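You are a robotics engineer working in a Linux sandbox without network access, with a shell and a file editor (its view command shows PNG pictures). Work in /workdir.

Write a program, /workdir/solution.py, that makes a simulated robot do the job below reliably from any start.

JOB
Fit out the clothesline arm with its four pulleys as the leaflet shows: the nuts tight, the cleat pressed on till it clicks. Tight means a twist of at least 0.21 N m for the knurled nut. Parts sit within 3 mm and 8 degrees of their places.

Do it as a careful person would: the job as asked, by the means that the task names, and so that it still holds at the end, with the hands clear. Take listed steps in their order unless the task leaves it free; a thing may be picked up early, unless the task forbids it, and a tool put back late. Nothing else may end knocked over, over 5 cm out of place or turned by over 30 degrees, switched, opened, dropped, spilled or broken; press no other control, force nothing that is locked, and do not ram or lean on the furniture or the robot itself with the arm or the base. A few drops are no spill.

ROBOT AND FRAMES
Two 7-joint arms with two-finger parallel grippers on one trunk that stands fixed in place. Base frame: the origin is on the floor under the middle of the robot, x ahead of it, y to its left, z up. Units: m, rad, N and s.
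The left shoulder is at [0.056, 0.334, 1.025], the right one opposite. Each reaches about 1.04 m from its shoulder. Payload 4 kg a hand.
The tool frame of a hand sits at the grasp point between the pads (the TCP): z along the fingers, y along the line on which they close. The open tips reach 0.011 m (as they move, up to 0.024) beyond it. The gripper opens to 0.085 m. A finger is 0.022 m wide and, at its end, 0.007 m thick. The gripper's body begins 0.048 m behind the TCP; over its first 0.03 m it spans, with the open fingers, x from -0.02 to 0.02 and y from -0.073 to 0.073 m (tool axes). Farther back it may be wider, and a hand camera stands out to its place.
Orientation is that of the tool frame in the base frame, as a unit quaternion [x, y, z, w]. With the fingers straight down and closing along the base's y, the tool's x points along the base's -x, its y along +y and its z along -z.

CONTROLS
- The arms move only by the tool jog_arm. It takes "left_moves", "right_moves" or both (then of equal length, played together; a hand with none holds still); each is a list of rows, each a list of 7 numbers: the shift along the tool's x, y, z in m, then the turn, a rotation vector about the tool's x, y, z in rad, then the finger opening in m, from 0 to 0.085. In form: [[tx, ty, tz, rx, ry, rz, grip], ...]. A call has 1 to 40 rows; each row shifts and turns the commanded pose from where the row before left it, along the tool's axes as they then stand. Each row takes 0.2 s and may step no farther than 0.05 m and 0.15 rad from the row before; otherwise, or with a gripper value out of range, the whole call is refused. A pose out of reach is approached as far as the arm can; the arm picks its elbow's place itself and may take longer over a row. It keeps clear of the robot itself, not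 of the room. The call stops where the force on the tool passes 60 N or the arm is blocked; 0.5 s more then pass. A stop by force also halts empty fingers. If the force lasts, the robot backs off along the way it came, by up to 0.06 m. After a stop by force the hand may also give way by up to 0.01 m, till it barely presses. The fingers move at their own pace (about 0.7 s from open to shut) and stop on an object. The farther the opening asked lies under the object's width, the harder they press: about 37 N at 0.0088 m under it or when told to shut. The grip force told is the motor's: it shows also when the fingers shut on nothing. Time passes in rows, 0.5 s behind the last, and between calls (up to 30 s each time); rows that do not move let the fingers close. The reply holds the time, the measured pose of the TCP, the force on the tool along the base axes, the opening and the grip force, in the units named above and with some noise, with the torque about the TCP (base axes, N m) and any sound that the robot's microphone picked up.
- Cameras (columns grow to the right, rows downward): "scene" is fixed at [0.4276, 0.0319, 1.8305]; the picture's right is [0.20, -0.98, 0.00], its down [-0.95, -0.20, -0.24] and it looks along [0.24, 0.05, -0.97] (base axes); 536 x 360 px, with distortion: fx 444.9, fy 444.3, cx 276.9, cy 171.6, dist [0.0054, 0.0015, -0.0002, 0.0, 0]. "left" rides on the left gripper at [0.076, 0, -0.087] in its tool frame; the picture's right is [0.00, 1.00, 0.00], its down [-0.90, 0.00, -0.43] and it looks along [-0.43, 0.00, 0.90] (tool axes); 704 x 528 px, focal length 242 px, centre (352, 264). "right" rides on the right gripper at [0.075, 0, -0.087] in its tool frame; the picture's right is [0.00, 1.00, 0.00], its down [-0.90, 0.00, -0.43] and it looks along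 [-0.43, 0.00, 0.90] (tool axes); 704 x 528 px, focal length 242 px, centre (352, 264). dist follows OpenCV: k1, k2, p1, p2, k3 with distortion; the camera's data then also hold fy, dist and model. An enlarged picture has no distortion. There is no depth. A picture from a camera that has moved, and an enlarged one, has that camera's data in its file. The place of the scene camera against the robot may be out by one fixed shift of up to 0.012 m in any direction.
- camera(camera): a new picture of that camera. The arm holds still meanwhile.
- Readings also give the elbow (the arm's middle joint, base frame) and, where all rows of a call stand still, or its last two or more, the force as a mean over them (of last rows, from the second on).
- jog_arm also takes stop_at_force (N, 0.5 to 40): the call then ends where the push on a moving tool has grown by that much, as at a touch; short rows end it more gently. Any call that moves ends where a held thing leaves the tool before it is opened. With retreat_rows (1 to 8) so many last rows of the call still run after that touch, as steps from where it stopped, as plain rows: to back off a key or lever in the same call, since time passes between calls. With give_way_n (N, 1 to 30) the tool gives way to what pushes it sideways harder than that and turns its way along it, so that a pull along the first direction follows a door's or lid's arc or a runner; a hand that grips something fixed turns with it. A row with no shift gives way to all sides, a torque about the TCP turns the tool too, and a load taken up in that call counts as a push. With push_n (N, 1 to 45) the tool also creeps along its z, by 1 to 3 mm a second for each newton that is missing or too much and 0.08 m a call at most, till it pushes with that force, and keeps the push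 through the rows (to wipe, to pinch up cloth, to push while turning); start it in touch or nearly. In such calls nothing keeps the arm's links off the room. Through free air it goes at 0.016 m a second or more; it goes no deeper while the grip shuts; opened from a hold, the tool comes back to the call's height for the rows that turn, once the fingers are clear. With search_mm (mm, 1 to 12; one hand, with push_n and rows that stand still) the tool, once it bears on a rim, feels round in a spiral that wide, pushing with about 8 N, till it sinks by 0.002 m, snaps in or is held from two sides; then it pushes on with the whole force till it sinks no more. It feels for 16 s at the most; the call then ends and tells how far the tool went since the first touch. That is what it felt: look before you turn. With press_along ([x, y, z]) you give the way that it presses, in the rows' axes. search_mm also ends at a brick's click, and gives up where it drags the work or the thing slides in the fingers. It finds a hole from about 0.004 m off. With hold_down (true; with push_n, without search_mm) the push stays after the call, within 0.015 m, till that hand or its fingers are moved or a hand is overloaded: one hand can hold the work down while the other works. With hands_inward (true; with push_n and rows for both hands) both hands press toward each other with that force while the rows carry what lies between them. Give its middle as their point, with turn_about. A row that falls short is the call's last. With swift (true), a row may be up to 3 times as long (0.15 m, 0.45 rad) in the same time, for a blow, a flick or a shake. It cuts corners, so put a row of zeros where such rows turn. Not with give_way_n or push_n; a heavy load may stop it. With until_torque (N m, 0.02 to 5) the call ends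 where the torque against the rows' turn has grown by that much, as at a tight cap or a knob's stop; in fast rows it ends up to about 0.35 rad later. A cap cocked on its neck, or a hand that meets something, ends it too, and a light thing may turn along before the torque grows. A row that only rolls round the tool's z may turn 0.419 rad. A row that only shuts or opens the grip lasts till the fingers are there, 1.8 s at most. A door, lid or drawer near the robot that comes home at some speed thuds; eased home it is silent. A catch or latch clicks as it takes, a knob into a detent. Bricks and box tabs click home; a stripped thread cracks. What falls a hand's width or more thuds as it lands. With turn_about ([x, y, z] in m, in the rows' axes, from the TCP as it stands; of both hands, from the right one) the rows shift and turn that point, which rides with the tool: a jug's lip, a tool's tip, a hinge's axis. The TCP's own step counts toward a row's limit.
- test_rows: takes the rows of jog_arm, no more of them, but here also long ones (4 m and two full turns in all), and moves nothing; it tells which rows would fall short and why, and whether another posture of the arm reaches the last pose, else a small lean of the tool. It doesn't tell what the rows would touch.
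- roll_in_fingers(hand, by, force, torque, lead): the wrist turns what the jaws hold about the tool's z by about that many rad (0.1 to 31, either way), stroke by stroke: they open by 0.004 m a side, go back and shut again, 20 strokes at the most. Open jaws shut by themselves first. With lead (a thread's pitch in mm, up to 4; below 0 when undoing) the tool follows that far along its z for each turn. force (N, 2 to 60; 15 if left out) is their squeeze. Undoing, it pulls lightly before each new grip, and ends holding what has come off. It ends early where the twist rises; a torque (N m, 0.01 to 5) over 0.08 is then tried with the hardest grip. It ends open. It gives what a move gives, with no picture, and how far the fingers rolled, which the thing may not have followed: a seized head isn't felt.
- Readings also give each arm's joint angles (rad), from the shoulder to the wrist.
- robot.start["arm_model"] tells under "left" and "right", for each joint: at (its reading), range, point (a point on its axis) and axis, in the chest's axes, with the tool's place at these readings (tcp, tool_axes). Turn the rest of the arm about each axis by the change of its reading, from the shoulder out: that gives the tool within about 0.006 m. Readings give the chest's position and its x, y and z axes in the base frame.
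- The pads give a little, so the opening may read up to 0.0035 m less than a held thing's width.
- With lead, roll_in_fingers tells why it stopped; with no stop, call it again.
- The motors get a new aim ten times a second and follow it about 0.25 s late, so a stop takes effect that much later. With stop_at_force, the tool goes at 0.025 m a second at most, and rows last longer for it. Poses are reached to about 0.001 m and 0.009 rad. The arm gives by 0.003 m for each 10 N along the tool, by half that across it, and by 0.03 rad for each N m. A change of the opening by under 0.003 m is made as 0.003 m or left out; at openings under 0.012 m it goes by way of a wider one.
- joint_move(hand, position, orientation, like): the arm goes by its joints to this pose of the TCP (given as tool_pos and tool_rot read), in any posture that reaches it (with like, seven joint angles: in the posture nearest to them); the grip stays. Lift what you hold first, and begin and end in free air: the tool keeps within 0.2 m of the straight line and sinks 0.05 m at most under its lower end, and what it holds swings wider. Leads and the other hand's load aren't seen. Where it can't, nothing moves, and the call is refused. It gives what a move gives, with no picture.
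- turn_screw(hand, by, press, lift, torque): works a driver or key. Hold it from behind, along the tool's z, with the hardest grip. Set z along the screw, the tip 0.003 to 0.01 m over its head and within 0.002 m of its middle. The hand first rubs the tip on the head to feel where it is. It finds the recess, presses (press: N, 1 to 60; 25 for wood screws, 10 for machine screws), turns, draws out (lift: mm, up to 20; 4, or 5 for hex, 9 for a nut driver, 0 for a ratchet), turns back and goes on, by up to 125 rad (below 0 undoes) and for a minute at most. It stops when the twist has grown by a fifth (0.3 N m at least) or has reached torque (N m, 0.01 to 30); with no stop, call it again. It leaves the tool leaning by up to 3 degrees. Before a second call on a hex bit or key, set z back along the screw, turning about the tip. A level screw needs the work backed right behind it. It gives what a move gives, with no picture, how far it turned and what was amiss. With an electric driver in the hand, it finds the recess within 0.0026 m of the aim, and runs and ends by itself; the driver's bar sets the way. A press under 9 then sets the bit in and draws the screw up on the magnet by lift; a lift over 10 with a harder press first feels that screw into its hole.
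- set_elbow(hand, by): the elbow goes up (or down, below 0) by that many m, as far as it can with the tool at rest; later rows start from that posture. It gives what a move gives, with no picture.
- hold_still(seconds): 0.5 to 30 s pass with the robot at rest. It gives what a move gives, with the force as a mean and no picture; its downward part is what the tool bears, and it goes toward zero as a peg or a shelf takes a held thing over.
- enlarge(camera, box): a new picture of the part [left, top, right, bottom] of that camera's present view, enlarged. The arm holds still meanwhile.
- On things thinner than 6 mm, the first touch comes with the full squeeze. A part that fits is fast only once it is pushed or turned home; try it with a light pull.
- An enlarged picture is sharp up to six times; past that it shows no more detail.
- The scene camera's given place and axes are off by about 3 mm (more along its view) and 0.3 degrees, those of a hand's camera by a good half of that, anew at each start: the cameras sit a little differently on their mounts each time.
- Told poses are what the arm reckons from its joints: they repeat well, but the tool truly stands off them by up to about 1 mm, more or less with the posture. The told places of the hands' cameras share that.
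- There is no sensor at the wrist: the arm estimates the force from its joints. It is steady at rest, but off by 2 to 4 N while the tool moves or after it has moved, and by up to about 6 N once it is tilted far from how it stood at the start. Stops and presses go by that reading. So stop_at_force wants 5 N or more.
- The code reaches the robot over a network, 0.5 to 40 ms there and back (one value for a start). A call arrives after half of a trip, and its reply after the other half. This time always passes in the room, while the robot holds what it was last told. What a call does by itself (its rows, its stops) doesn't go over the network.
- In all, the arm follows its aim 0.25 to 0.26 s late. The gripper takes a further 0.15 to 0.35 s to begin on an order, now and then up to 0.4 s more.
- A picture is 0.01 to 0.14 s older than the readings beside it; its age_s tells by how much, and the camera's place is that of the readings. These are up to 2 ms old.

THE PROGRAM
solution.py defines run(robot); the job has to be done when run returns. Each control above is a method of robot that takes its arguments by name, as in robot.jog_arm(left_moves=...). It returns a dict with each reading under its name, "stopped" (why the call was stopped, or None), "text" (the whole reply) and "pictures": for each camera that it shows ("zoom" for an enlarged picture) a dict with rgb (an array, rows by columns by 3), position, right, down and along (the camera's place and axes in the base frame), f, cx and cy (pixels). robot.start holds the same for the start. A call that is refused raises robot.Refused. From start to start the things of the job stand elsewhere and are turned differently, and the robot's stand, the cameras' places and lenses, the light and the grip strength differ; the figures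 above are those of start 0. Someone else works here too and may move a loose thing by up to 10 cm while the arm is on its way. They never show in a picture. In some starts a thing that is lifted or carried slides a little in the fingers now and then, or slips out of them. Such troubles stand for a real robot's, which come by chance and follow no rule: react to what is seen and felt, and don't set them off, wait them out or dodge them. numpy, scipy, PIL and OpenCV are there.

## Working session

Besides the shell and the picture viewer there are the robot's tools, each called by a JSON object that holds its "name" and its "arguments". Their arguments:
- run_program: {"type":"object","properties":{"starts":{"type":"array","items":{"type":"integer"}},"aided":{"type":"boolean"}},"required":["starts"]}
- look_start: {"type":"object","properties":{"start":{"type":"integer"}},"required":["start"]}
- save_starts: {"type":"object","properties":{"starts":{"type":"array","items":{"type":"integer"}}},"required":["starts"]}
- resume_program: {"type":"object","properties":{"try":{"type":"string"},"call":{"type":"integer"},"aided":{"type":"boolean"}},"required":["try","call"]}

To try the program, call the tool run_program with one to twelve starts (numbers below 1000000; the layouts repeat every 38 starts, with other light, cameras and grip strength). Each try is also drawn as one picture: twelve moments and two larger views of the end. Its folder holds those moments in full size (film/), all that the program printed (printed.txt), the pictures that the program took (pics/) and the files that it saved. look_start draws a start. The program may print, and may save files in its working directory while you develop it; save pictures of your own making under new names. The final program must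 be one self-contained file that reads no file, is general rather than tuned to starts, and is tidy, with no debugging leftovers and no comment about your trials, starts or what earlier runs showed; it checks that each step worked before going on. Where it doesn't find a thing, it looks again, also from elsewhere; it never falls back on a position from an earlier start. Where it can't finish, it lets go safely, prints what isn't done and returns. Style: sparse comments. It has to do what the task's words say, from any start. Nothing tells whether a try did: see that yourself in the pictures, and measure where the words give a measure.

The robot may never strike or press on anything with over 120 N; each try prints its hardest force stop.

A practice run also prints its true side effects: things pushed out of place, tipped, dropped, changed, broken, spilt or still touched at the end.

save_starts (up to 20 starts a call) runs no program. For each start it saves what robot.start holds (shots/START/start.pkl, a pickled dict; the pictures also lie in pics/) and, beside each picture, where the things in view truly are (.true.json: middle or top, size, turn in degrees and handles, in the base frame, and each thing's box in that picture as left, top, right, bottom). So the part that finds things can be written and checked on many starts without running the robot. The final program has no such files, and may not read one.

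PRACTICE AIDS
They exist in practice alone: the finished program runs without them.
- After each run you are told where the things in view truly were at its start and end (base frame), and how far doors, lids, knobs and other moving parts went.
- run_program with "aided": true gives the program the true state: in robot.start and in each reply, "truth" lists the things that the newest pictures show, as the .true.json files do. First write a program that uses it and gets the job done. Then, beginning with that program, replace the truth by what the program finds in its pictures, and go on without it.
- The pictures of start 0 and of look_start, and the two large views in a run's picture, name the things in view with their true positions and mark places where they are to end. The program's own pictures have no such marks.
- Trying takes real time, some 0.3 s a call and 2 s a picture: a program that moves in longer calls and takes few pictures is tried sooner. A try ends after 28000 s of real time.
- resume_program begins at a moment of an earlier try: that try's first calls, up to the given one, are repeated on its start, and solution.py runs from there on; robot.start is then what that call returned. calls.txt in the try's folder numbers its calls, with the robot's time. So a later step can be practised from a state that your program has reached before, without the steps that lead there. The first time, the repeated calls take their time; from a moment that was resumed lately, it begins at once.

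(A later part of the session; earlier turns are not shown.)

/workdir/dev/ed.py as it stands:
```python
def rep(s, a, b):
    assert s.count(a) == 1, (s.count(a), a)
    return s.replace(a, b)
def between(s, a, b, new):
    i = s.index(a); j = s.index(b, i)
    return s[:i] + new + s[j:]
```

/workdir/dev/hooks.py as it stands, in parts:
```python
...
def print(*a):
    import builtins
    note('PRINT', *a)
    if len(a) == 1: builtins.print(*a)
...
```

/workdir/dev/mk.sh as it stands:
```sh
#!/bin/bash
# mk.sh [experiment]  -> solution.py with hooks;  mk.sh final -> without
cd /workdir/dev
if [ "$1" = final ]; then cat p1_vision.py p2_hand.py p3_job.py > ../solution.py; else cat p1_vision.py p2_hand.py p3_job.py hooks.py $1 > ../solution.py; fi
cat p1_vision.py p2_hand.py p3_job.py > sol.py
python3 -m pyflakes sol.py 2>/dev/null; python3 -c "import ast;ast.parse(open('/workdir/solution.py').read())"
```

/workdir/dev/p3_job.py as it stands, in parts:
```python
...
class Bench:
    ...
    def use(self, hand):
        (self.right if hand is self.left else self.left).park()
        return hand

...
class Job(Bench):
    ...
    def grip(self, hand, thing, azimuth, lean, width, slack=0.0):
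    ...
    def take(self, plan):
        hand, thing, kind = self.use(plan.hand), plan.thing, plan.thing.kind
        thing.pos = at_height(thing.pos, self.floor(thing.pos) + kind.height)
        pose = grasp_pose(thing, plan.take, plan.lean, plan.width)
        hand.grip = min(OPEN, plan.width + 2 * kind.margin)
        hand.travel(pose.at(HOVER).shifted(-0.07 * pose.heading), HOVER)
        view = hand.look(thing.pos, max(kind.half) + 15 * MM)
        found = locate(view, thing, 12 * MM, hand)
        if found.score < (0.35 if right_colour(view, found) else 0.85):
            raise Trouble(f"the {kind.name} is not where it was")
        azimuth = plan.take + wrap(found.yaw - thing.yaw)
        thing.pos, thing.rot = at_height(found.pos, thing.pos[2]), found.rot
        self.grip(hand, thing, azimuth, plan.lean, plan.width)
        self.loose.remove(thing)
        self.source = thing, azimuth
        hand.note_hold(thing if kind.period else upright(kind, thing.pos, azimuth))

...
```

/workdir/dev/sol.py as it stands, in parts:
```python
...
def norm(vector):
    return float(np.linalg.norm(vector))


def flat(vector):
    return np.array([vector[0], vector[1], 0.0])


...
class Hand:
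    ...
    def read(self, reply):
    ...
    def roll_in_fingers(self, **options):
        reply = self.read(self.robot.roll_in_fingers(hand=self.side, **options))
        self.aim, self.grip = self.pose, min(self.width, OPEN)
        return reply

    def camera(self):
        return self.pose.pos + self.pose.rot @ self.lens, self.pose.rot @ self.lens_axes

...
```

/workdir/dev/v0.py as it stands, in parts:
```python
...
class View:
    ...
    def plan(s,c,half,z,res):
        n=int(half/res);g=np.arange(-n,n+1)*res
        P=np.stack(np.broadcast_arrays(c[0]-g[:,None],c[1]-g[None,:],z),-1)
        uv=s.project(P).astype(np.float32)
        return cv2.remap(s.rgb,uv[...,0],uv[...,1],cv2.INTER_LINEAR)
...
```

```bash
cd /workdir; grep -h ' roll ' runs/032_start{3,38,44}/notes.txt | cut -c1-520; grep -n -E '^(FIT|MOUNT).*nut|^MOUNT.*nut' runs/032_start44/notes.txt | cut -c1-150; cat dev/state.py dev/xlib.py; for s in 11 44 50; do grep -A9 -E '^SIGHT_PART' runs/032_start$s/notes.txt | tail -10 | cut -c1-170; done
```

```text
  #374 roll l n0 t630.5 r993 p[623.4 185.5 808.4] w41.6 F[-0.5 -1.   1.8] T[0.16 0.12 0.07] q6 0.99 q7 0.61 {'by': 31, 'lead': 1.25, 'torque': 0.33} the twist at the wrist rose to the torque asked for ['fingers rolled: 4.241', 'strokes: 4', 'stopped: the twist at the wrist rose to the torque asked for']
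  #412 roll l n0 t767.8 r1281 p[642.3 107.5 808.2] w41.6 F[-1.4 -0.2  0.2] T[ 0.1  -0.11  0.07] q6 1.13 q7 0.61 {'by': 31, 'lead': 1.25, 'torque': 0.33} the twist at the wrist rose to the torque asked for ['fingers rolled: 4.067', 'strokes: 4', 'stopped: the twist at the wrist rose to the torque asked for']
  #451 roll l n0 t907.8 r1586 p[661.5  29.6 808.3] w41.3 F[ 0.  -0.8  1.9] T[ 0.25  0.05 -0.03] q6 1.31 q7 -0.25 {'by': 31, 'lead': 1.25, 'torque': 0.33} the twist at the wrist rose to the torque asked for ['fingers rolled: 3.997', 'strokes: 4', 'stopped: the twist at the wrist rose to the torque asked for']
  #475 roll r n0 t1027.0 r1889 p[681.6 -48.6 808. ] w41.3 F[0.9 0.1 1.6] T[-0.14  0.04 -0.13] q6 1.34 q7 0.33 {'by': 31, 'lead': 1.25, 'torque': 0.33} the twist at the wrist rose to the torque asked for ['fingers rolled: 4.171', 'strokes: 4', 'stopped: the twist at the wrist rose to the torque asked for']
  #345 roll l n0 t590.0 r984 p[669.8 205.5 807.8] w41.3 F[1.7 1.6 1.6] T[-0.12  0.18  0.08] q6 1.12 q7 0.69 {'by': 31, 'lead': 1.25, 'torque': 0.33} the twist at the wrist rose to the torque asked for ['fingers rolled: 4.067', 'strokes: 4', 'stopped: the twist at the wrist rose to the torque asked for']
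  #382 roll l n0 t726.2 r1273 p[670.4 123.9 808.1] w41.3 F[1.  0.8 1. ] T[-0.13  0.27 -0.15] q6 1.23 q7 0.73 {'by': 31, 'lead': 1.25, 'torque': 0.33} the twist at the wrist rose to the torque asked for ['fingers rolled: 3.892', 'strokes: 4', 'stopped: the twist at the wrist rose to the torque asked for']
  #421 roll l n0 t866.6 r1582 p[671.1  44.3 807.7] w41.3 F[1.5 0.6 0.3] T[-0.07  0.49 -0.03] q6 1.31 q7 -0.40 {'by': 31, 'lead': 1.25, 'torque': 0.33} the twist at the wrist rose to the torque asked for ['fingers rolled: 4.154', 'strokes: 4', 'stopped: the twist at the wrist rose to the torque asked for']
  #445 roll r n0 t987.0 r1876 p[671.1 -36.2 807.7] w41.3 F[ 0.9 -0.5 -1.5] T[0.08 0.13 0.08] q6 1.33 q7 0.39 {'by': 31, 'lead': 1.25, 'torque': 0.33} the twist at the wrist rose to the torque asked for ['fingers rolled: 4.154', 'strokes: 4', 'stopped: the twist at the wrist rose to the torque asked for']
  #316 roll l n0 t534.6 r875 p[599.9 199.  808. ] w41.2 F[-1.5 -1.   1.8] T[ 0.24 -0.33 -0.14] q6 0.93 q7 0.91 {'by': 31, 'lead': 1.25, 'torque': 0.33} the twist at the wrist rose to the torque asked for ['fingers rolled: 4.241', 'strokes: 4', 'stopped: the twist at the wrist rose to the torque asked for']
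  #353 roll l n0 t671.0 r1163 p[625.4 123.2 807.3] w41.2 F[-0.1 -0.2  0.8] T[ 0.05 -0.02 -0.05] q6 1.05 q7 0.87 {'by': 31, 'lead': 1.25, 'torque': 0.33} the twist at the wrist rose to the torque asked for ['fingers rolled: 4.067', 'strokes: 4', 'stopped: the twist at the wrist rose to the torque asked for']
  #390 roll l n0 t807.2 r1452 p[649.1  47.4 807.8] w41.2 F[-1.1  1.   1.6] T[-0.2  -0.22 -0.16] q6 1.27 q7 -0.24 {'by': 31, 'lead': 1.25, 'torque': 0.33} the twist at the wrist rose to the torque asked for ['fingers rolled: 4.311', 'strokes: 4', 'stopped: the twist at the wrist rose to the torque asked for']
  #414 roll r n0 t925.4 r1746 p[673.2 -27.2 806.8] w41.2 F[-0.4 -2.6 -0.5] T[ 0.22 -0.17 -0.08] q6 1.35 q7 0.33 {'by': 31, 'lead': 1.25, 'torque': 0.33} the twist at the wrist rose to the torque asked for ['fingers rolled: 4.171', 'strokes: 4', 'stopped: the twist at the wrist rose to the torque asked for']
614:FIT [277] nut 0
663:MOUNT [301] left nut [522.54  43.08 756.  ] yaw -71.9 tilt 0.0 s1.00 lean 0.00 cross False take -0.56 put -0.24 cost 0.0 0
692:FIT [318] nut 1
737:MOUNT [338] left nut [522.48  43.45 756.  ] yaw -71.9 tilt 0.0 s1.00 lean 0.00 cross False take -0.56 put -0.36 cost 0.0 1
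766:FIT [355] nut 2
811:MOUNT [375] left nut [522.67  42.88 756.  ] yaw -71.9 tilt 0.0 s1.00 lean 0.00 cross False take -0.56 put -0.45 cost 0.0 2
840:FIT [392] nut 3
859:MOUNT [399] right nut [ 563.87 -317.96  760.  ] yaw 0.0 tilt 0.0 s0.75 lean 0.00 cross False take 1.43 put 0.46 cost 0.6 3
# state.py run n  -> prints STATE literal of the last state logged at or before call n
import sys,pickle,glob
r=sorted(glob.glob(f'/workdir/runs/*{sys.argv[1]}*'))[-1]
S=[e for e in pickle.load(open(r+'/log.pkl','rb')) if e['what']=='state' and e['n']<=int(sys.argv[2])][-1]
print('STATE =',repr(S['state']).replace('np.float64','float'))
def near_truth(p):
    return [(t['name'][-4:], [int(round(c * 1e3)) for c in t['centre']], t['yaw'], t['tilt']) for t in SPY.truth if norm(flat(np.array(t['centre']) - p)) < 0.02]
def tiltfit(hand, t):
    g = refine(hand.look(t.pos, 35 * MM), t, (1, 1, 2), (0.1, 0.1), hand, reaches=(2, 1.4, 1, 0.6, 0.35))
    return g
def over(job, place):
    seat, obstacles = job.seat(PULLEY, place), job.obstacles(but_place=place)
    plan = min((p for t in job.parts(PULLEY) for p in plan_move(job.left, t, seat, obstacles, LEANS)), key=lambda p: p.cost)
    job.take(plan); hand = plan.hand
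    height = job.carrying_height(hand)
    pose = tool_pose_for(hand.held, seat, plan.put)
    hand.travel(pose.at(height).shifted(-0.075 * pose.heading), height, 0.03)
    post = job.sight_post(hand, place)
    job.rail.pos += flat(post.pos - job.post(place).pos)
    b = job.seat(BUSH, place); f = refine(hand.look(b.pos, 22 * MM), b, (1, 1, 0), hand=hand)
    print('bush off', (f.pos - b.pos) / MM, f.score)
    seat = job.seat(PULLEY, place)
    pose = tool_pose_for(hand.held, seat, plan.put)
    hand.travel(pose.shifted(31 * MM * UP), height, 0.025)
    return plan, hand, seat, pose
SIGHT_PART [378]  nut 0
    @379 fit nut [559.12 127.3  796.63] yaw -84.7 tilt 0.3 s0.17 d[ 2.43 -0.56  3.63] from s0.00
    @379 fit nut [559.18 127.3  798.03] yaw -84.7 tilt 0.3 s0.17 d[ 2.49 -0.56  2.53] from s0.00
    @379 fit nut [558.97 127.3  799.67] yaw -84.7 tilt 0.2 s0.15 d[ 2.27 -0.57  1.67] from s0.00
    @379 fit nut [558.8  127.3  801.72] yaw -84.7 tilt 0.2 s0.16 d[ 2.11 -0.57  1.22] from s0.00
    @379 fit nut [558.79 127.27 801.74] yaw -84.7 tilt 0.2 s0.17 d[ 2.1  -0.6  -1.26] from s0.00
    @379 fit nut [558.72 127.39 803.01] yaw -84.7 tilt 0.1 s0.16 d[ 2.02 -0.48 -2.49] from s0.00
    @379 fit nut [558.7  127.31 802.91] yaw -84.7 tilt 0.1 s0.18 d[ 2.   -0.55 -5.09] from s0.00
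    @379 fit nut [558.59 127.4  808.46] yaw -84.7 tilt 0.5 s0.17 d[ 1.89 -0.47 -2.04] from s0.00
PRINT Traceback (most recent call last):
SIGHT_PART [451]  nut 0
    @452 fit nut [600.   200.99 792.2 ] yaw -71.9 tilt 0.2 s0.33 d[ 2.21 -1.18 -0.8 ] from s0.00
    @452 fit nut [600.   201.   792.24] yaw -71.9 tilt 0.2 s0.32 d[ 2.2  -1.17 -3.26] from s0.00
    @452 fit nut [599.97 201.02 792.44] yaw -71.9 tilt 0.2 s0.33 d[ 2.18 -1.16 -5.56] from s0.00
    @452 fit nut [599.98 201.01 792.47] yaw -71.9 tilt 0.2 s0.32 d[ 2.18 -1.16 -8.03] from s0.00
    @452 fit nut [599.94 201.05 792.84] yaw -71.9 tilt 0.2 s0.30 d[  2.14  -1.12 -10.16] from s0.00
    @452 fit nut [599.9  201.04 793.19] yaw -71.9 tilt 0.2 s0.28 d[  2.11  -1.13 -12.31] from s0.00
    @452 fit nut [599.85 201.02 794.14] yaw -71.9 tilt 0.2 s0.31 d[  2.06  -1.16 -13.86] from s0.00
    @452 fit nut [599.78 200.95 795.31] yaw -71.9 tilt 0.2 s0.28 d[  1.99  -1.22 -15.19] from s0.00
PRINT Traceback (most recent call last):
SIGHT_PART [416]  nut 0
    @417 fit nut [606.59 134.72 781.65] yaw -89.2 tilt 0.1 s0.18 d[  0.16  -0.49 -11.35] from s0.00
    @417 fit nut [606.52 134.68 783.84] yaw -89.2 tilt 0.0 s0.19 d[  0.09  -0.53 -11.66] from s0.00
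    @417 fit nut [606.57 134.73 782.63] yaw -89.2 tilt 0.1 s0.16 d[  0.14  -0.49 -15.37] from s0.00
    @417 fit nut [606.23 134.85 794.33] yaw -89.2 tilt 0.0 s0.15 d[-0.2  -0.36 -6.17] from s0.00
    @417 fit nut [606.06 134.97 799.03] yaw -89.2 tilt 0.1 s0.17 d[-0.37 -0.25 -3.97] from s0.00
    @417 fit nut [606.07 134.9  799.51] yaw -89.2 tilt 0.1 s0.14 d[-0.36 -0.31 -5.99] from s0.00
    @417 fit nut [606.04 134.92 800.13] yaw -89.2 tilt 0.2 s0.16 d[-0.39 -0.29 -7.87] from s0.00
    @417 fit nut [606.14 134.74 799.5 ] yaw -89.2 tilt 0.1 s0.16 d[ -0.28  -0.47 -11.  ] from s0.00
PRINT Traceback (most recent call last):
```

```bash
cd /workdir/dev; cat > x15.py <<'E'
def exp(robot):
    import builtins
    def yaws(r0):
        r = robot.camera(camera='left')
        p = np.array(r['left_tool_pos'])
        nut = [t for t in r['truth'] if 'nut' in t['name'] and norm(flat(np.array(t['centre']) - p)) < 0.02]
        arm = [t for t in r['truth'] if t['name'].endswith('arm')]
        return [(t['yaw'], t['centre'][2]) for t in nut], [t['yaw'] for t in arm]
    builtins.print('start', yaws(None))
    for tq in (0.05, 0.09, 0.15, 0.21, 0.27, 0.33, 0.33, 0.4, 0.5, 0.65, 0.8):
        r = robot.roll_in_fingers(hand='left', by=31 if tq < 0.06 else 6, lead=1.25, torque=tq)
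        extra = [l for l in r['text'].split('\n') if l.startswith(('fingers', 'strokes', 'stopped', 'heard'))]
        builtins.print(tq, yaws(r), ' '.join(extra)[:150])
DEV = exp
E
./mk.sh x15.py; grep -E '^ *31[3-7] ' ../runs/032_start44/calls.txt
```

```text
313 489.5 s jog_arm
314 498.6 s jog_arm
315 506.5 s jog_arm
316 534.6 s roll_in_fingers
317 535.7 s jog_arm
```

{"name": "resume_program", "arguments": {"try": "032_start44", "call": 315, "aided": true}}

```text
start 44: the program ran to its end; ended at 507 s after 1 calls; force stops 0; side effects: none; picture: runs/033_start44/film.png
truly, at the start (base frame, m): clothesline arm middle [0.651, 0.085, 0.77], turned -74.0 degrees; pulley bush middle [0.522, 0.496, 0.753], turned -90.0 degrees; line pulley middle [0.678, 0.466, 0.751], turned -90.0 degrees; line guard middle [0.647, -0.157, 0.758], turned -90.0 degrees; pulley bush middle [0.522, 0.442, 0.753], turned -90.0 degrees; line pulley middle [0.679, 0.366, 0.751], turned -90.0 degrees; line guard middle [0.647, -0.211, 0.758], turned -90.0 degrees; pulley bush middle [0.523, 0.388, 0.753], turned -90.0 degrees; line pulley middle [0.592, 0.465, 0.751], turned -90.0 degrees; line guard middle [0.647, -0.265, 0.758], turned -90.0 degrees; pulley bush middle [0.523, 0.334, 0.753], turned -90.0 degrees; line pulley middle [0.593, 0.365, 0.751], turned -90.0 degrees; line guard middle [0.647, -0.319, 0.758], turned -90.0 degrees; knurled nut middle [0.564, -0.157, 0.752], turned -90.0 degrees; knurled nut middle [0.564, -0.211, 0.752], turned -90.0 degrees; knurled nut middle [0.564, -0.265, 0.752], turned -90.0 degrees
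truly, at the end (base frame, m): clothesline arm middle [0.639, 0.077, 0.77], turned -72.0 degrees; line pulley middle [0.673, -0.03, 0.768], turned -132.0 degrees; line guard middle [0.6, 0.199, 0.765], turned -72.0 degrees; line pulley middle [0.624, 0.123, 0.768], turned -113.0 degrees; line guard middle [0.625, 0.123, 0.765], turned -72.0 degrees; line pulley middle [0.649, 0.047, 0.768], turned -130.0 degrees; line guard middle [0.649, 0.046, 0.765], turned -72.0 degrees; line pulley middle [0.601, 0.199, 0.768], turned -107.0 degrees; line guard middle [0.674, -0.031, 0.765], turned -72.0 degrees; knurled nut middle [0.564, -0.157, 0.752], turned -90.0 degrees; knurled nut middle [0.564, -0.211, 0.752], turned -90.0 degrees; knurled nut middle [0.6, 0.199, 0.789], turned 78.0 degrees; knurled nut middle [0.564, -0.319, 0.752], turned -90.0 degrees; line cleat middle [0.507, -0.299, 0.756], turned -2.0 degrees; pulley tray middle [0.604, 0.415, 0.747], turned -90.0 degrees; clothesline leaflet middle [0.895, 0.088, 0.873], turned -80.0 degrees
Traceback (most recent call last):
  File "solution.py", line 1416, in run
    (DEV or _run)(SPY)
    ~~~~~~~~~~~~~^^^^^
  File "solution.py", line 1484, in exp
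    builtins.print('start', yaws(None))
                            ~~~~^^^^^^
  File "solution.py", line 1480, in yaws
    p = np.array(r['left_tool_pos'])
                 ~^^^^^^^^^^^^^^^^^
KeyError: 'left_tool_pos'
```

```bash
cd /workdir/dev; sed -i "s/p = np.array(r\['left_tool_pos'\])/p = np.array([0.6, 0.199, 0.8])/" x15.py; ./mk.sh x15.py; grep -n 'p = np' x15.py
```

```text
5:        p = np.array([0.6, 0.199, 0.8])
```

{"name": "resume_program", "arguments": {"try": "032_start44", "call": 315, "aided": true}}

```text
start 44: the program ran to its end; ended at 695 s after 23 calls; force stops 0; side effects: none; picture: runs/034_start44/film.png
truly, at the start (base frame, m): clothesline arm middle [0.651, 0.085, 0.77], turned -74.0 degrees; pulley bush middle [0.522, 0.496, 0.753], turned -90.0 degrees; line pulley middle [0.678, 0.466, 0.751], turned -90.0 degrees; line guard middle [0.647, -0.157, 0.758], turned -90.0 degrees; pulley bush middle [0.522, 0.442, 0.753], turned -90.0 degrees; line pulley middle [0.679, 0.366, 0.751], turned -90.0 degrees; line guard middle [0.647, -0.211, 0.758], turned -90.0 degrees; pulley bush middle [0.523, 0.388, 0.753], turned -90.0 degrees; line pulley middle [0.592, 0.465, 0.751], turned -90.0 degrees; line guard middle [0.647, -0.265, 0.758], turned -90.0 degrees; pulley bush middle [0.523, 0.334, 0.753], turned -90.0 degrees; line pulley middle [0.593, 0.365, 0.751], turned -90.0 degrees; line guard middle [0.647, -0.319, 0.758], turned -90.0 degrees; knurled nut middle [0.564, -0.157, 0.752], turned -90.0 degrees; knurled nut middle [0.564, -0.211, 0.752], turned -90.0 degrees; knurled nut middle [0.564, -0.265, 0.752], turned -90.0 degrees
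truly, at the end (base frame, m): clothesline arm middle [0.503, 0.291, 0.77], turned 115.0 degrees; line pulley middle [0.457, 0.393, 0.768], turned 55.0 degrees; line guard middle [0.557, 0.174, 0.765], turned 115.0 degrees; line pulley middle [0.523, 0.247, 0.768], turned 73.0 degrees; line guard middle [0.523, 0.248, 0.765], turned 114.0 degrees; line pulley middle [0.49, 0.32, 0.768], turned 58.0 degrees; line guard middle [0.49, 0.321, 0.765], turned 116.0 degrees; line pulley middle [0.557, 0.174, 0.768], turned 80.0 degrees; line guard middle [0.456, 0.393, 0.765], turned 116.0 degrees; knurled nut middle [0.564, -0.157, 0.752], turned -90.0 degrees; knurled nut middle [0.564, -0.211, 0.752], turned -90.0 degrees; knurled nut middle [0.557, 0.174, 0.788], turned -12.0 degrees; knurled nut middle [0.564, -0.319, 0.752], turned -90.0 degrees; line cleat middle [0.507, -0.299, 0.756], turned -2.0 degrees; pulley tray middle [0.653, 0.459, 0.747], turned -89.0 degrees; clothesline leaflet middle [0.895, 0.088, 0.873], turned -80.0 degrees
start ([(78.0, 0.789)], [-72.0])
0.05 ([(-163.0, 0.788)], [-72.0]) fingers rolled: 4.032 strokes: 4 stopped: the twist at the wrist rose to the torque asked for
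0.09 ([(-168.0, 0.788)], [-72.0]) fingers rolled: 0.035 strokes: 2 stopped: the twist at the wrist rose to the torque asked for
0.15 ([(-175.0, 0.788)], [-72.0]) fingers rolled: 0.017 strokes: 2 stopped: the twist at the wrist rose to the torque asked for
0.21 ([(-177.0, 0.788)], [-72.0]) fingers rolled: 0.017 strokes: 2 stopped: the twist at the wrist rose to the torque asked for
0.27 ([(179.0, 0.788)], [-72.0]) fingers rolled: 0.017 strokes: 2 stopped: the twist at the wrist rose to the torque asked for
0.33 ([(175.0, 0.788)], [-72.0]) fingers rolled: 0.017 strokes: 2 stopped: the twist at the wrist rose to the torque asked for
0.33 ([(170.0, 0.788)], [-72.0]) fingers rolled: 0.017 strokes: 2 stopped: the twist at the wrist rose to the torque asked for
0.4 ([(167.0, 0.788)], [-72.0]) fingers rolled: 0.017 strokes: 2 stopped: the twist at the wrist rose to the torque asked for
0.5 ([(165.0, 0.788)], [-72.0]) fingers rolled: 0.017 strokes: 2 stopped: the twist at the wrist rose to the torque asked for
0.65 ([(51.0, 0.788)], [177.0]) fingers rolled: 2.566 strokes: 5 stopped: the twist at the wrist rose to the torque asked for
0.8 ([], [115.0]) fingers rolled: 2.618 strokes: 2 stopped: the grip shut on nothing
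```

```bash
cd /workdir/dev; python3 - <<'E'
from ed import *
p=open('p3_job.py').read()
p=rep(p,'''        self.grip(hand, thing, azimuth, plan.lean, plan.width)
        self.loose.remove(thing)
''','''        self.grip(hand, thing, azimuth, plan.lean, plan.width)
''')
p=rep(p,'''        hand, thing, kind = self.use(plan.hand), plan.thing, plan.thing.kind
''','''        hand, thing, kind = self.use(plan.hand), plan.thing, plan.thing.kind
        self.loose.remove(thing)
''')
open('p3_job.py','w').write(p)
E
cd ..; for s in 2 8 42; do echo == $s; grep -v '^    @' runs/032_start$s/notes.txt | grep -m1 -B7 -A42 -E '^TROUBLE' | grep -E -v '^  #.*(jog_|hold).*[0-9] +$' | cut -c1-210 | head -30; done
```

```text
== 2
  #76 jog_ l n5 t118.6 r156 p[550.9 398.5 773.7] w29.6 F[ 2.9 -1.3 -0.3] T[0.32 0.4  0.23] q6 0.70 q7 0.10 {'stop_at_force': 8}  
NOTE_HOLD [77]
  held bush [ 0.6 -0.  10.8] [ 0.  0. -0.] s1.00 w13.6 par [-0.5   0.03 -0.  ]
MOUNT [78] left bush [551.41 399.17 763.  ] yaw 0.0 tilt 0.0 s0.79 lean 0.00 cross False take 0.13 put -0.38 cost 1.8 1
  #79 jog_ l n14 t121.7 r163 p[551.  398.8 837.4] w0.0 F[ 0.3 -1.3 -1.7] T[ 0.21  0.09 -0.03] q6 0.85 q7 0.09  stopped in row 4 (left hand): the held thing left the tool; the commanded pose is now the  
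TROUBLE mount the left hand did not get there: stopped in row 4 (left hand): the held thing left the tool; the commanded pose is now the measured one
PRINT the left hand did not get there: stopped in row 4 (left hand): the held thing left the tool; the commanded pose is now the measured one; trying again
FREE_HANDS [79] 
FIND_RAIL [79] 
  rail tube [642.53 176.99 758.  ] yaw -83.6 tilt 0.0 s0.00
TAKE_UP_AGAIN [85] bush 1
SIGHT_PART [86]  bush 1
ROUND_UP [87] bush
TAKE_STOCK [87] 
  stock [('tr', 657, -286, 77), ('tr', 631, 369, 84), ('pu', 617, 320, 83), ('pu', 703, 315, 82), ('pu', 708, 415, 81), ('pu', 622, 420, 79), ('bu', 550, 399, 79), ('bu', 554, 454, 78), ('bu', 546, 293, 73), ('
INSPECT [89] bush  0.035
  shape 0 floor 744 []
  -> bush [549.3 398.3 763. ] yaw 0.0 tilt 0.0 s0.81 [0. 0. 0.]
STAND_UP [93] bush bush [549.3 398.3 763. ] yaw 0.0 tilt 0.0 s0.81
TAKE [93] left bush [549.3 398.3 763. ] yaw 0.0 tilt 0.0 s0.81 lean 0.00 cross False take 0.13 put -0.38 cost 1.8
  #97 jog_ l n5 t147.4 r198 p[549.8 398.1 771.7] w30.0 F[-2.1  0.   0.2] T[ 0.06 -0.3   0.09] q6 0.70 q7 0.12 {'stop_at_force': 8}  
NOTE_HOLD [98]
  held bush [-0.22 -0.    9.8 ] [0. 0. 0.] s0.99 w14.0 par [-0.17  0.04  0.  ]
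MOUNT [99] left bush [549.51 397.65 763.  ] yaw 0.0 tilt 0.0 s0.81 lean 0.00 cross False take 0.13 put -0.38 cost 1.8 1
CHECK_HOLD [101]
CHECK_HOLD [103]
  #106 jog_ l n16 t158.3 r216 p[651.   97.2 786.7] w14.0 F[0.9 0.  0.3] T[ 0.08  0.1  -0.01] q6 1.09 q7 0.02 {'stop_at_force': 6} stopped in row 16 (left hand): the force on the tool changed by as much as was a
SIGHT_PART [108]  bush 1
  -> bush [651.19  96.98 778.01] yaw -83.6 tilt 0.2 s0.75 [ 0.    0.   -1.46]
FIT [109] bush 2
== 8
  #49 hold r n0 t81.3 r128 p[ 380.6 -499.4  980.5] w85.1 F[ 1.2 -1.4 -0.1] T[ 0.13  0.23 -0.01] q6 1.09 q7 0.42 {'seconds': 0.5}  
  #50 jog_ l n5 t83.6 r130 p[463.3 442.2 772.2] w29.9 F[ 0.9 -0.3 -0.1] T[0.12 0.14 0.08] q6 0.54 q7 -0.20 {'stop_at_force': 8}  
NOTE_HOLD [51]
  held bush [ 0.08 -0.    9.3 ] [-0. -0.  0.] s1.00 w13.6 par [0.27 0.19 0.  ]
MOUNT [52] left bush [463.41 442.19 763.  ] yaw 0.0 tilt 0.0 s0.75 lean 0.00 cross False take 0.26 put -0.12 cost 1.8 0
  #53 jog_ l n10 t86.0 r135 p[464.1 440.  836.3] w0.0 F[ 0.5  0.1 -2.4] T[-0.05  0.16 -0.06] q6 0.71 q7 -0.16  stopped in row 5 (left hand): the held thing left the tool; the commanded pose is now the  
TROUBLE mount the left hand did not get there: stopped in row 5 (left hand): the held thing left the tool; the commanded pose is now the measured one
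PRINT the left hand did not get there: stopped in row 5 (left hand): the held thing left the tool; the commanded pose is now the measured one; trying again
FREE_HANDS [53] 
FIND_RAIL [53] 
  rail tube [580.13 271.72 758.  ] yaw -84.8 tilt 0.0 s0.00
TAKE_UP_AGAIN [59] bush 0
SIGHT_PART [60]  bush 0
ROUND_UP [61] bush
TAKE_STOCK [61] 
  stock [('tr', 532, -188, 82), ('tr', 546, 470, 83), ('pu', 532, 420, 78), ('pu', 619, 421, 78), ('pu', 618, 520, 77), ('pu', 532, 520, 76), ('bu', 462, 496, 73), ('bu', 462, 441, 73), ('bu', 463, 389, 69), ('
INSPECT [63] bush  0.035
  shape 0 floor 744 []
  -> bush [463. 441. 763.] yaw 0.0 tilt 0.0 s0.80 [0. 0. 0.]
STAND_UP [67] bush bush [463. 441. 763.] yaw 0.0 tilt 0.0 s0.80
TAKE [67] left bush [463. 441. 763.] yaw 0.0 tilt 0.0 s0.80 lean 0.00 cross False take 0.26 put -0.12 cost 1.8
  #71 jog_ l n5 t108.8 r170 p[463.2 441.  772.9] w29.9 F[ 1.2 -1.1 -0.4] T[0.03 0.3  0.15] q6 0.54 q7 -0.19 {'stop_at_force': 8}  
NOTE_HOLD [72]
  held bush [-0.03  0.   10.  ] [0.   0.01 0.  ] s0.99 w13.6 par [ 0.22  0.14 -0.  ]
MOUNT [73] left bush [463.2  440.86 763.  ] yaw 0.0 tilt 0.0 s0.80 lean 0.00 cross False take 0.26 put -0.12 cost 1.8 0
CHECK_HOLD [75]
CHECK_HOLD [77]
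  #80 jog_ l n16 t118.7 r189 p[580.1 271.8 786.9] w13.6 F[-0.5 -0.5  0.9] T[-0.01 -0.08  0.09] q6 0.81 q7 -0.24 {'stop_at_force': 6} stopped in row 16 (left hand): the force on the tool changed by as much as wa
SIGHT_PART [82]  bush 0
  -> bush [580.22 271.98 776.71] yaw -84.8 tilt 0.1 s0.76 [ 0.    0.   -1.48]
== 42
  -> bush [661.56 -50.96 777.14] yaw -91.9 tilt 0.2 s0.76 [ 0.  -0.  -1.6]
FIT [120] pulley 0
TAKE [120] left pulley [709. 320. 759.] yaw 0.0 tilt 0.0 s0.80 lean 0.00 cross False take -0.02 put -0.23 cost 1.2
  #122 hold r n0 t176.5 r239 p[ 380.4 -499.6  980.3] w85.3 F[-1.   0.7  2.1] T[ 0.07 -0.06  0.01] q6 1.09 q7 0.39 {'seconds': 0.5}  
  #125 jog_ l n4 t180.0 r244 p[709.1 320.2 776.4] w64.4 F[0.  0.  2.1] T[-0.08  0.12 -0.11] q6 1.10 q7 -0.01 {'stop_at_force': 8} stopped in row 4 (left hand): the force on the tool changed by as much as was as
TROUBLE take the fingers met something beside the pulley
PRINT the fingers met something beside the pulley; trying again
FREE_HANDS [125] 
FIND_RAIL [126] 
  #128 hold r n0 t185.3 r248 p[ 380.4 -499.5  980.3] w85.3 F[-0.8  0.5  1.1] T[ 0.01  0.06 -0.05] q6 1.09 q7 0.39 {'seconds': 0.5}  
  rail tube [668.69 188.51 758.  ] yaw -91.9 tilt 0.0 s0.00
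TAKE_UP_AGAIN [133] pulley 0
SIGHT_PART [134]  pulley 0
ROUND_UP [135] pulley
TAKE_STOCK [135] 
  stock [('tr', 653, -288, 78), ('tr', 635, 369, 87), ('pu', 709, 419, 79), ('pu', 623, 320, 78), ('pu', 675, 369, 77), ('pu', 623, 420, 76), ('gu', 717, -372, 87), ('gu', 719, -318, 84), ('gu', 721, -264, 84),
INSPECT [137] pulley  0.035
  shape 0 floor 749 []
  -> pulley [674.3 369.  764. ] yaw 0.0 tilt 0.0 s0.77 [0. 0. 0.]
STAND_UP [141] pulley pulley [674.3 369.  764. ] yaw 0.0 tilt 0.0 s0.77
TAKE [141] left pulley [623. 320. 759.] yaw 0.0 tilt 0.0 s0.79 lean 0.00 cross False take -0.02 put -0.23 cost 1.2
  #145 jog_ l n4 t206.3 r275 p[623.1 319.9 765.7] w64.4 F[-0.8  0.8  2.1] T[-0.18 -0.04  0.12] q6 0.84 q7 0.02 {'stop_at_force': 8}  
NOTE_HOLD [146]
  held pulley [0.22 0.   6.6 ] [-0.  0.  0.] s0.89 w53.9 par [-0.48 -0.09  0.  ]
MOUNT [147] left pulley [623.13 320.07 759.  ] yaw 0.0 tilt 0.0 s0.79 lean 0.00 cross False take -0.02 put -0.23 cost 1.2 0
CHECK_HOLD [149]
CHECK_HOLD [151]
  #154 jog_ l n15 t215.4 r293 p[669.1 189.1 790.6] w53.9 F[ 0.2 -0.5  2.1] T[-0.07  0.14  0.14] q6 1.05 q7 -0.01 {'stop_at_force': 6} stopped in row 12 (left hand): the force on the tool changed by as much as w
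SIGHT_PART [156]  pulley 0
  -> pulley [668.77 189.13 783.61] yaw -91.9 tilt 0.7 s0.88 [-0.01  0.   -1.6 ]
```

```bash
cd /workdir/dev; ./mk.sh; python3 - <<'E'
import ast,re,collections
s=open('sol.py').read(); t=ast.parse(s)
names=set()
for n in ast.walk(t):
    if isinstance(n,(ast.FunctionDef,ast.ClassDef)): names.add(n.name)
    if isinstance(n,ast.Name) and isinstance(n.ctx,ast.Store): names.add(n.id)
    if isinstance(n,ast.Attribute) and isinstance(n.ctx,ast.Store): names.add(n.attr)
    if isinstance(n,ast.arg): names.add(n.arg)
    if isinstance(n,ast.alias): names.add(n.asname or n.name)
c=collections.Counter(re.findall(r'\w+',s))
print([n for n in names if c[n]<2])
print(len(s.split('\n')), max(map(len,s.split('\n'))))
E
grep -n 'print(' sol.py; cp p1_vision.py p1.v035; cp p2_hand.py p2.v035; cp p3_job.py p3.v035
```

```text
['run']
1366 118
1349:                print(f"{trouble}; trying again")
1362:        print(f"Stopped: {reason}. Not fitted: {missing}.")
```

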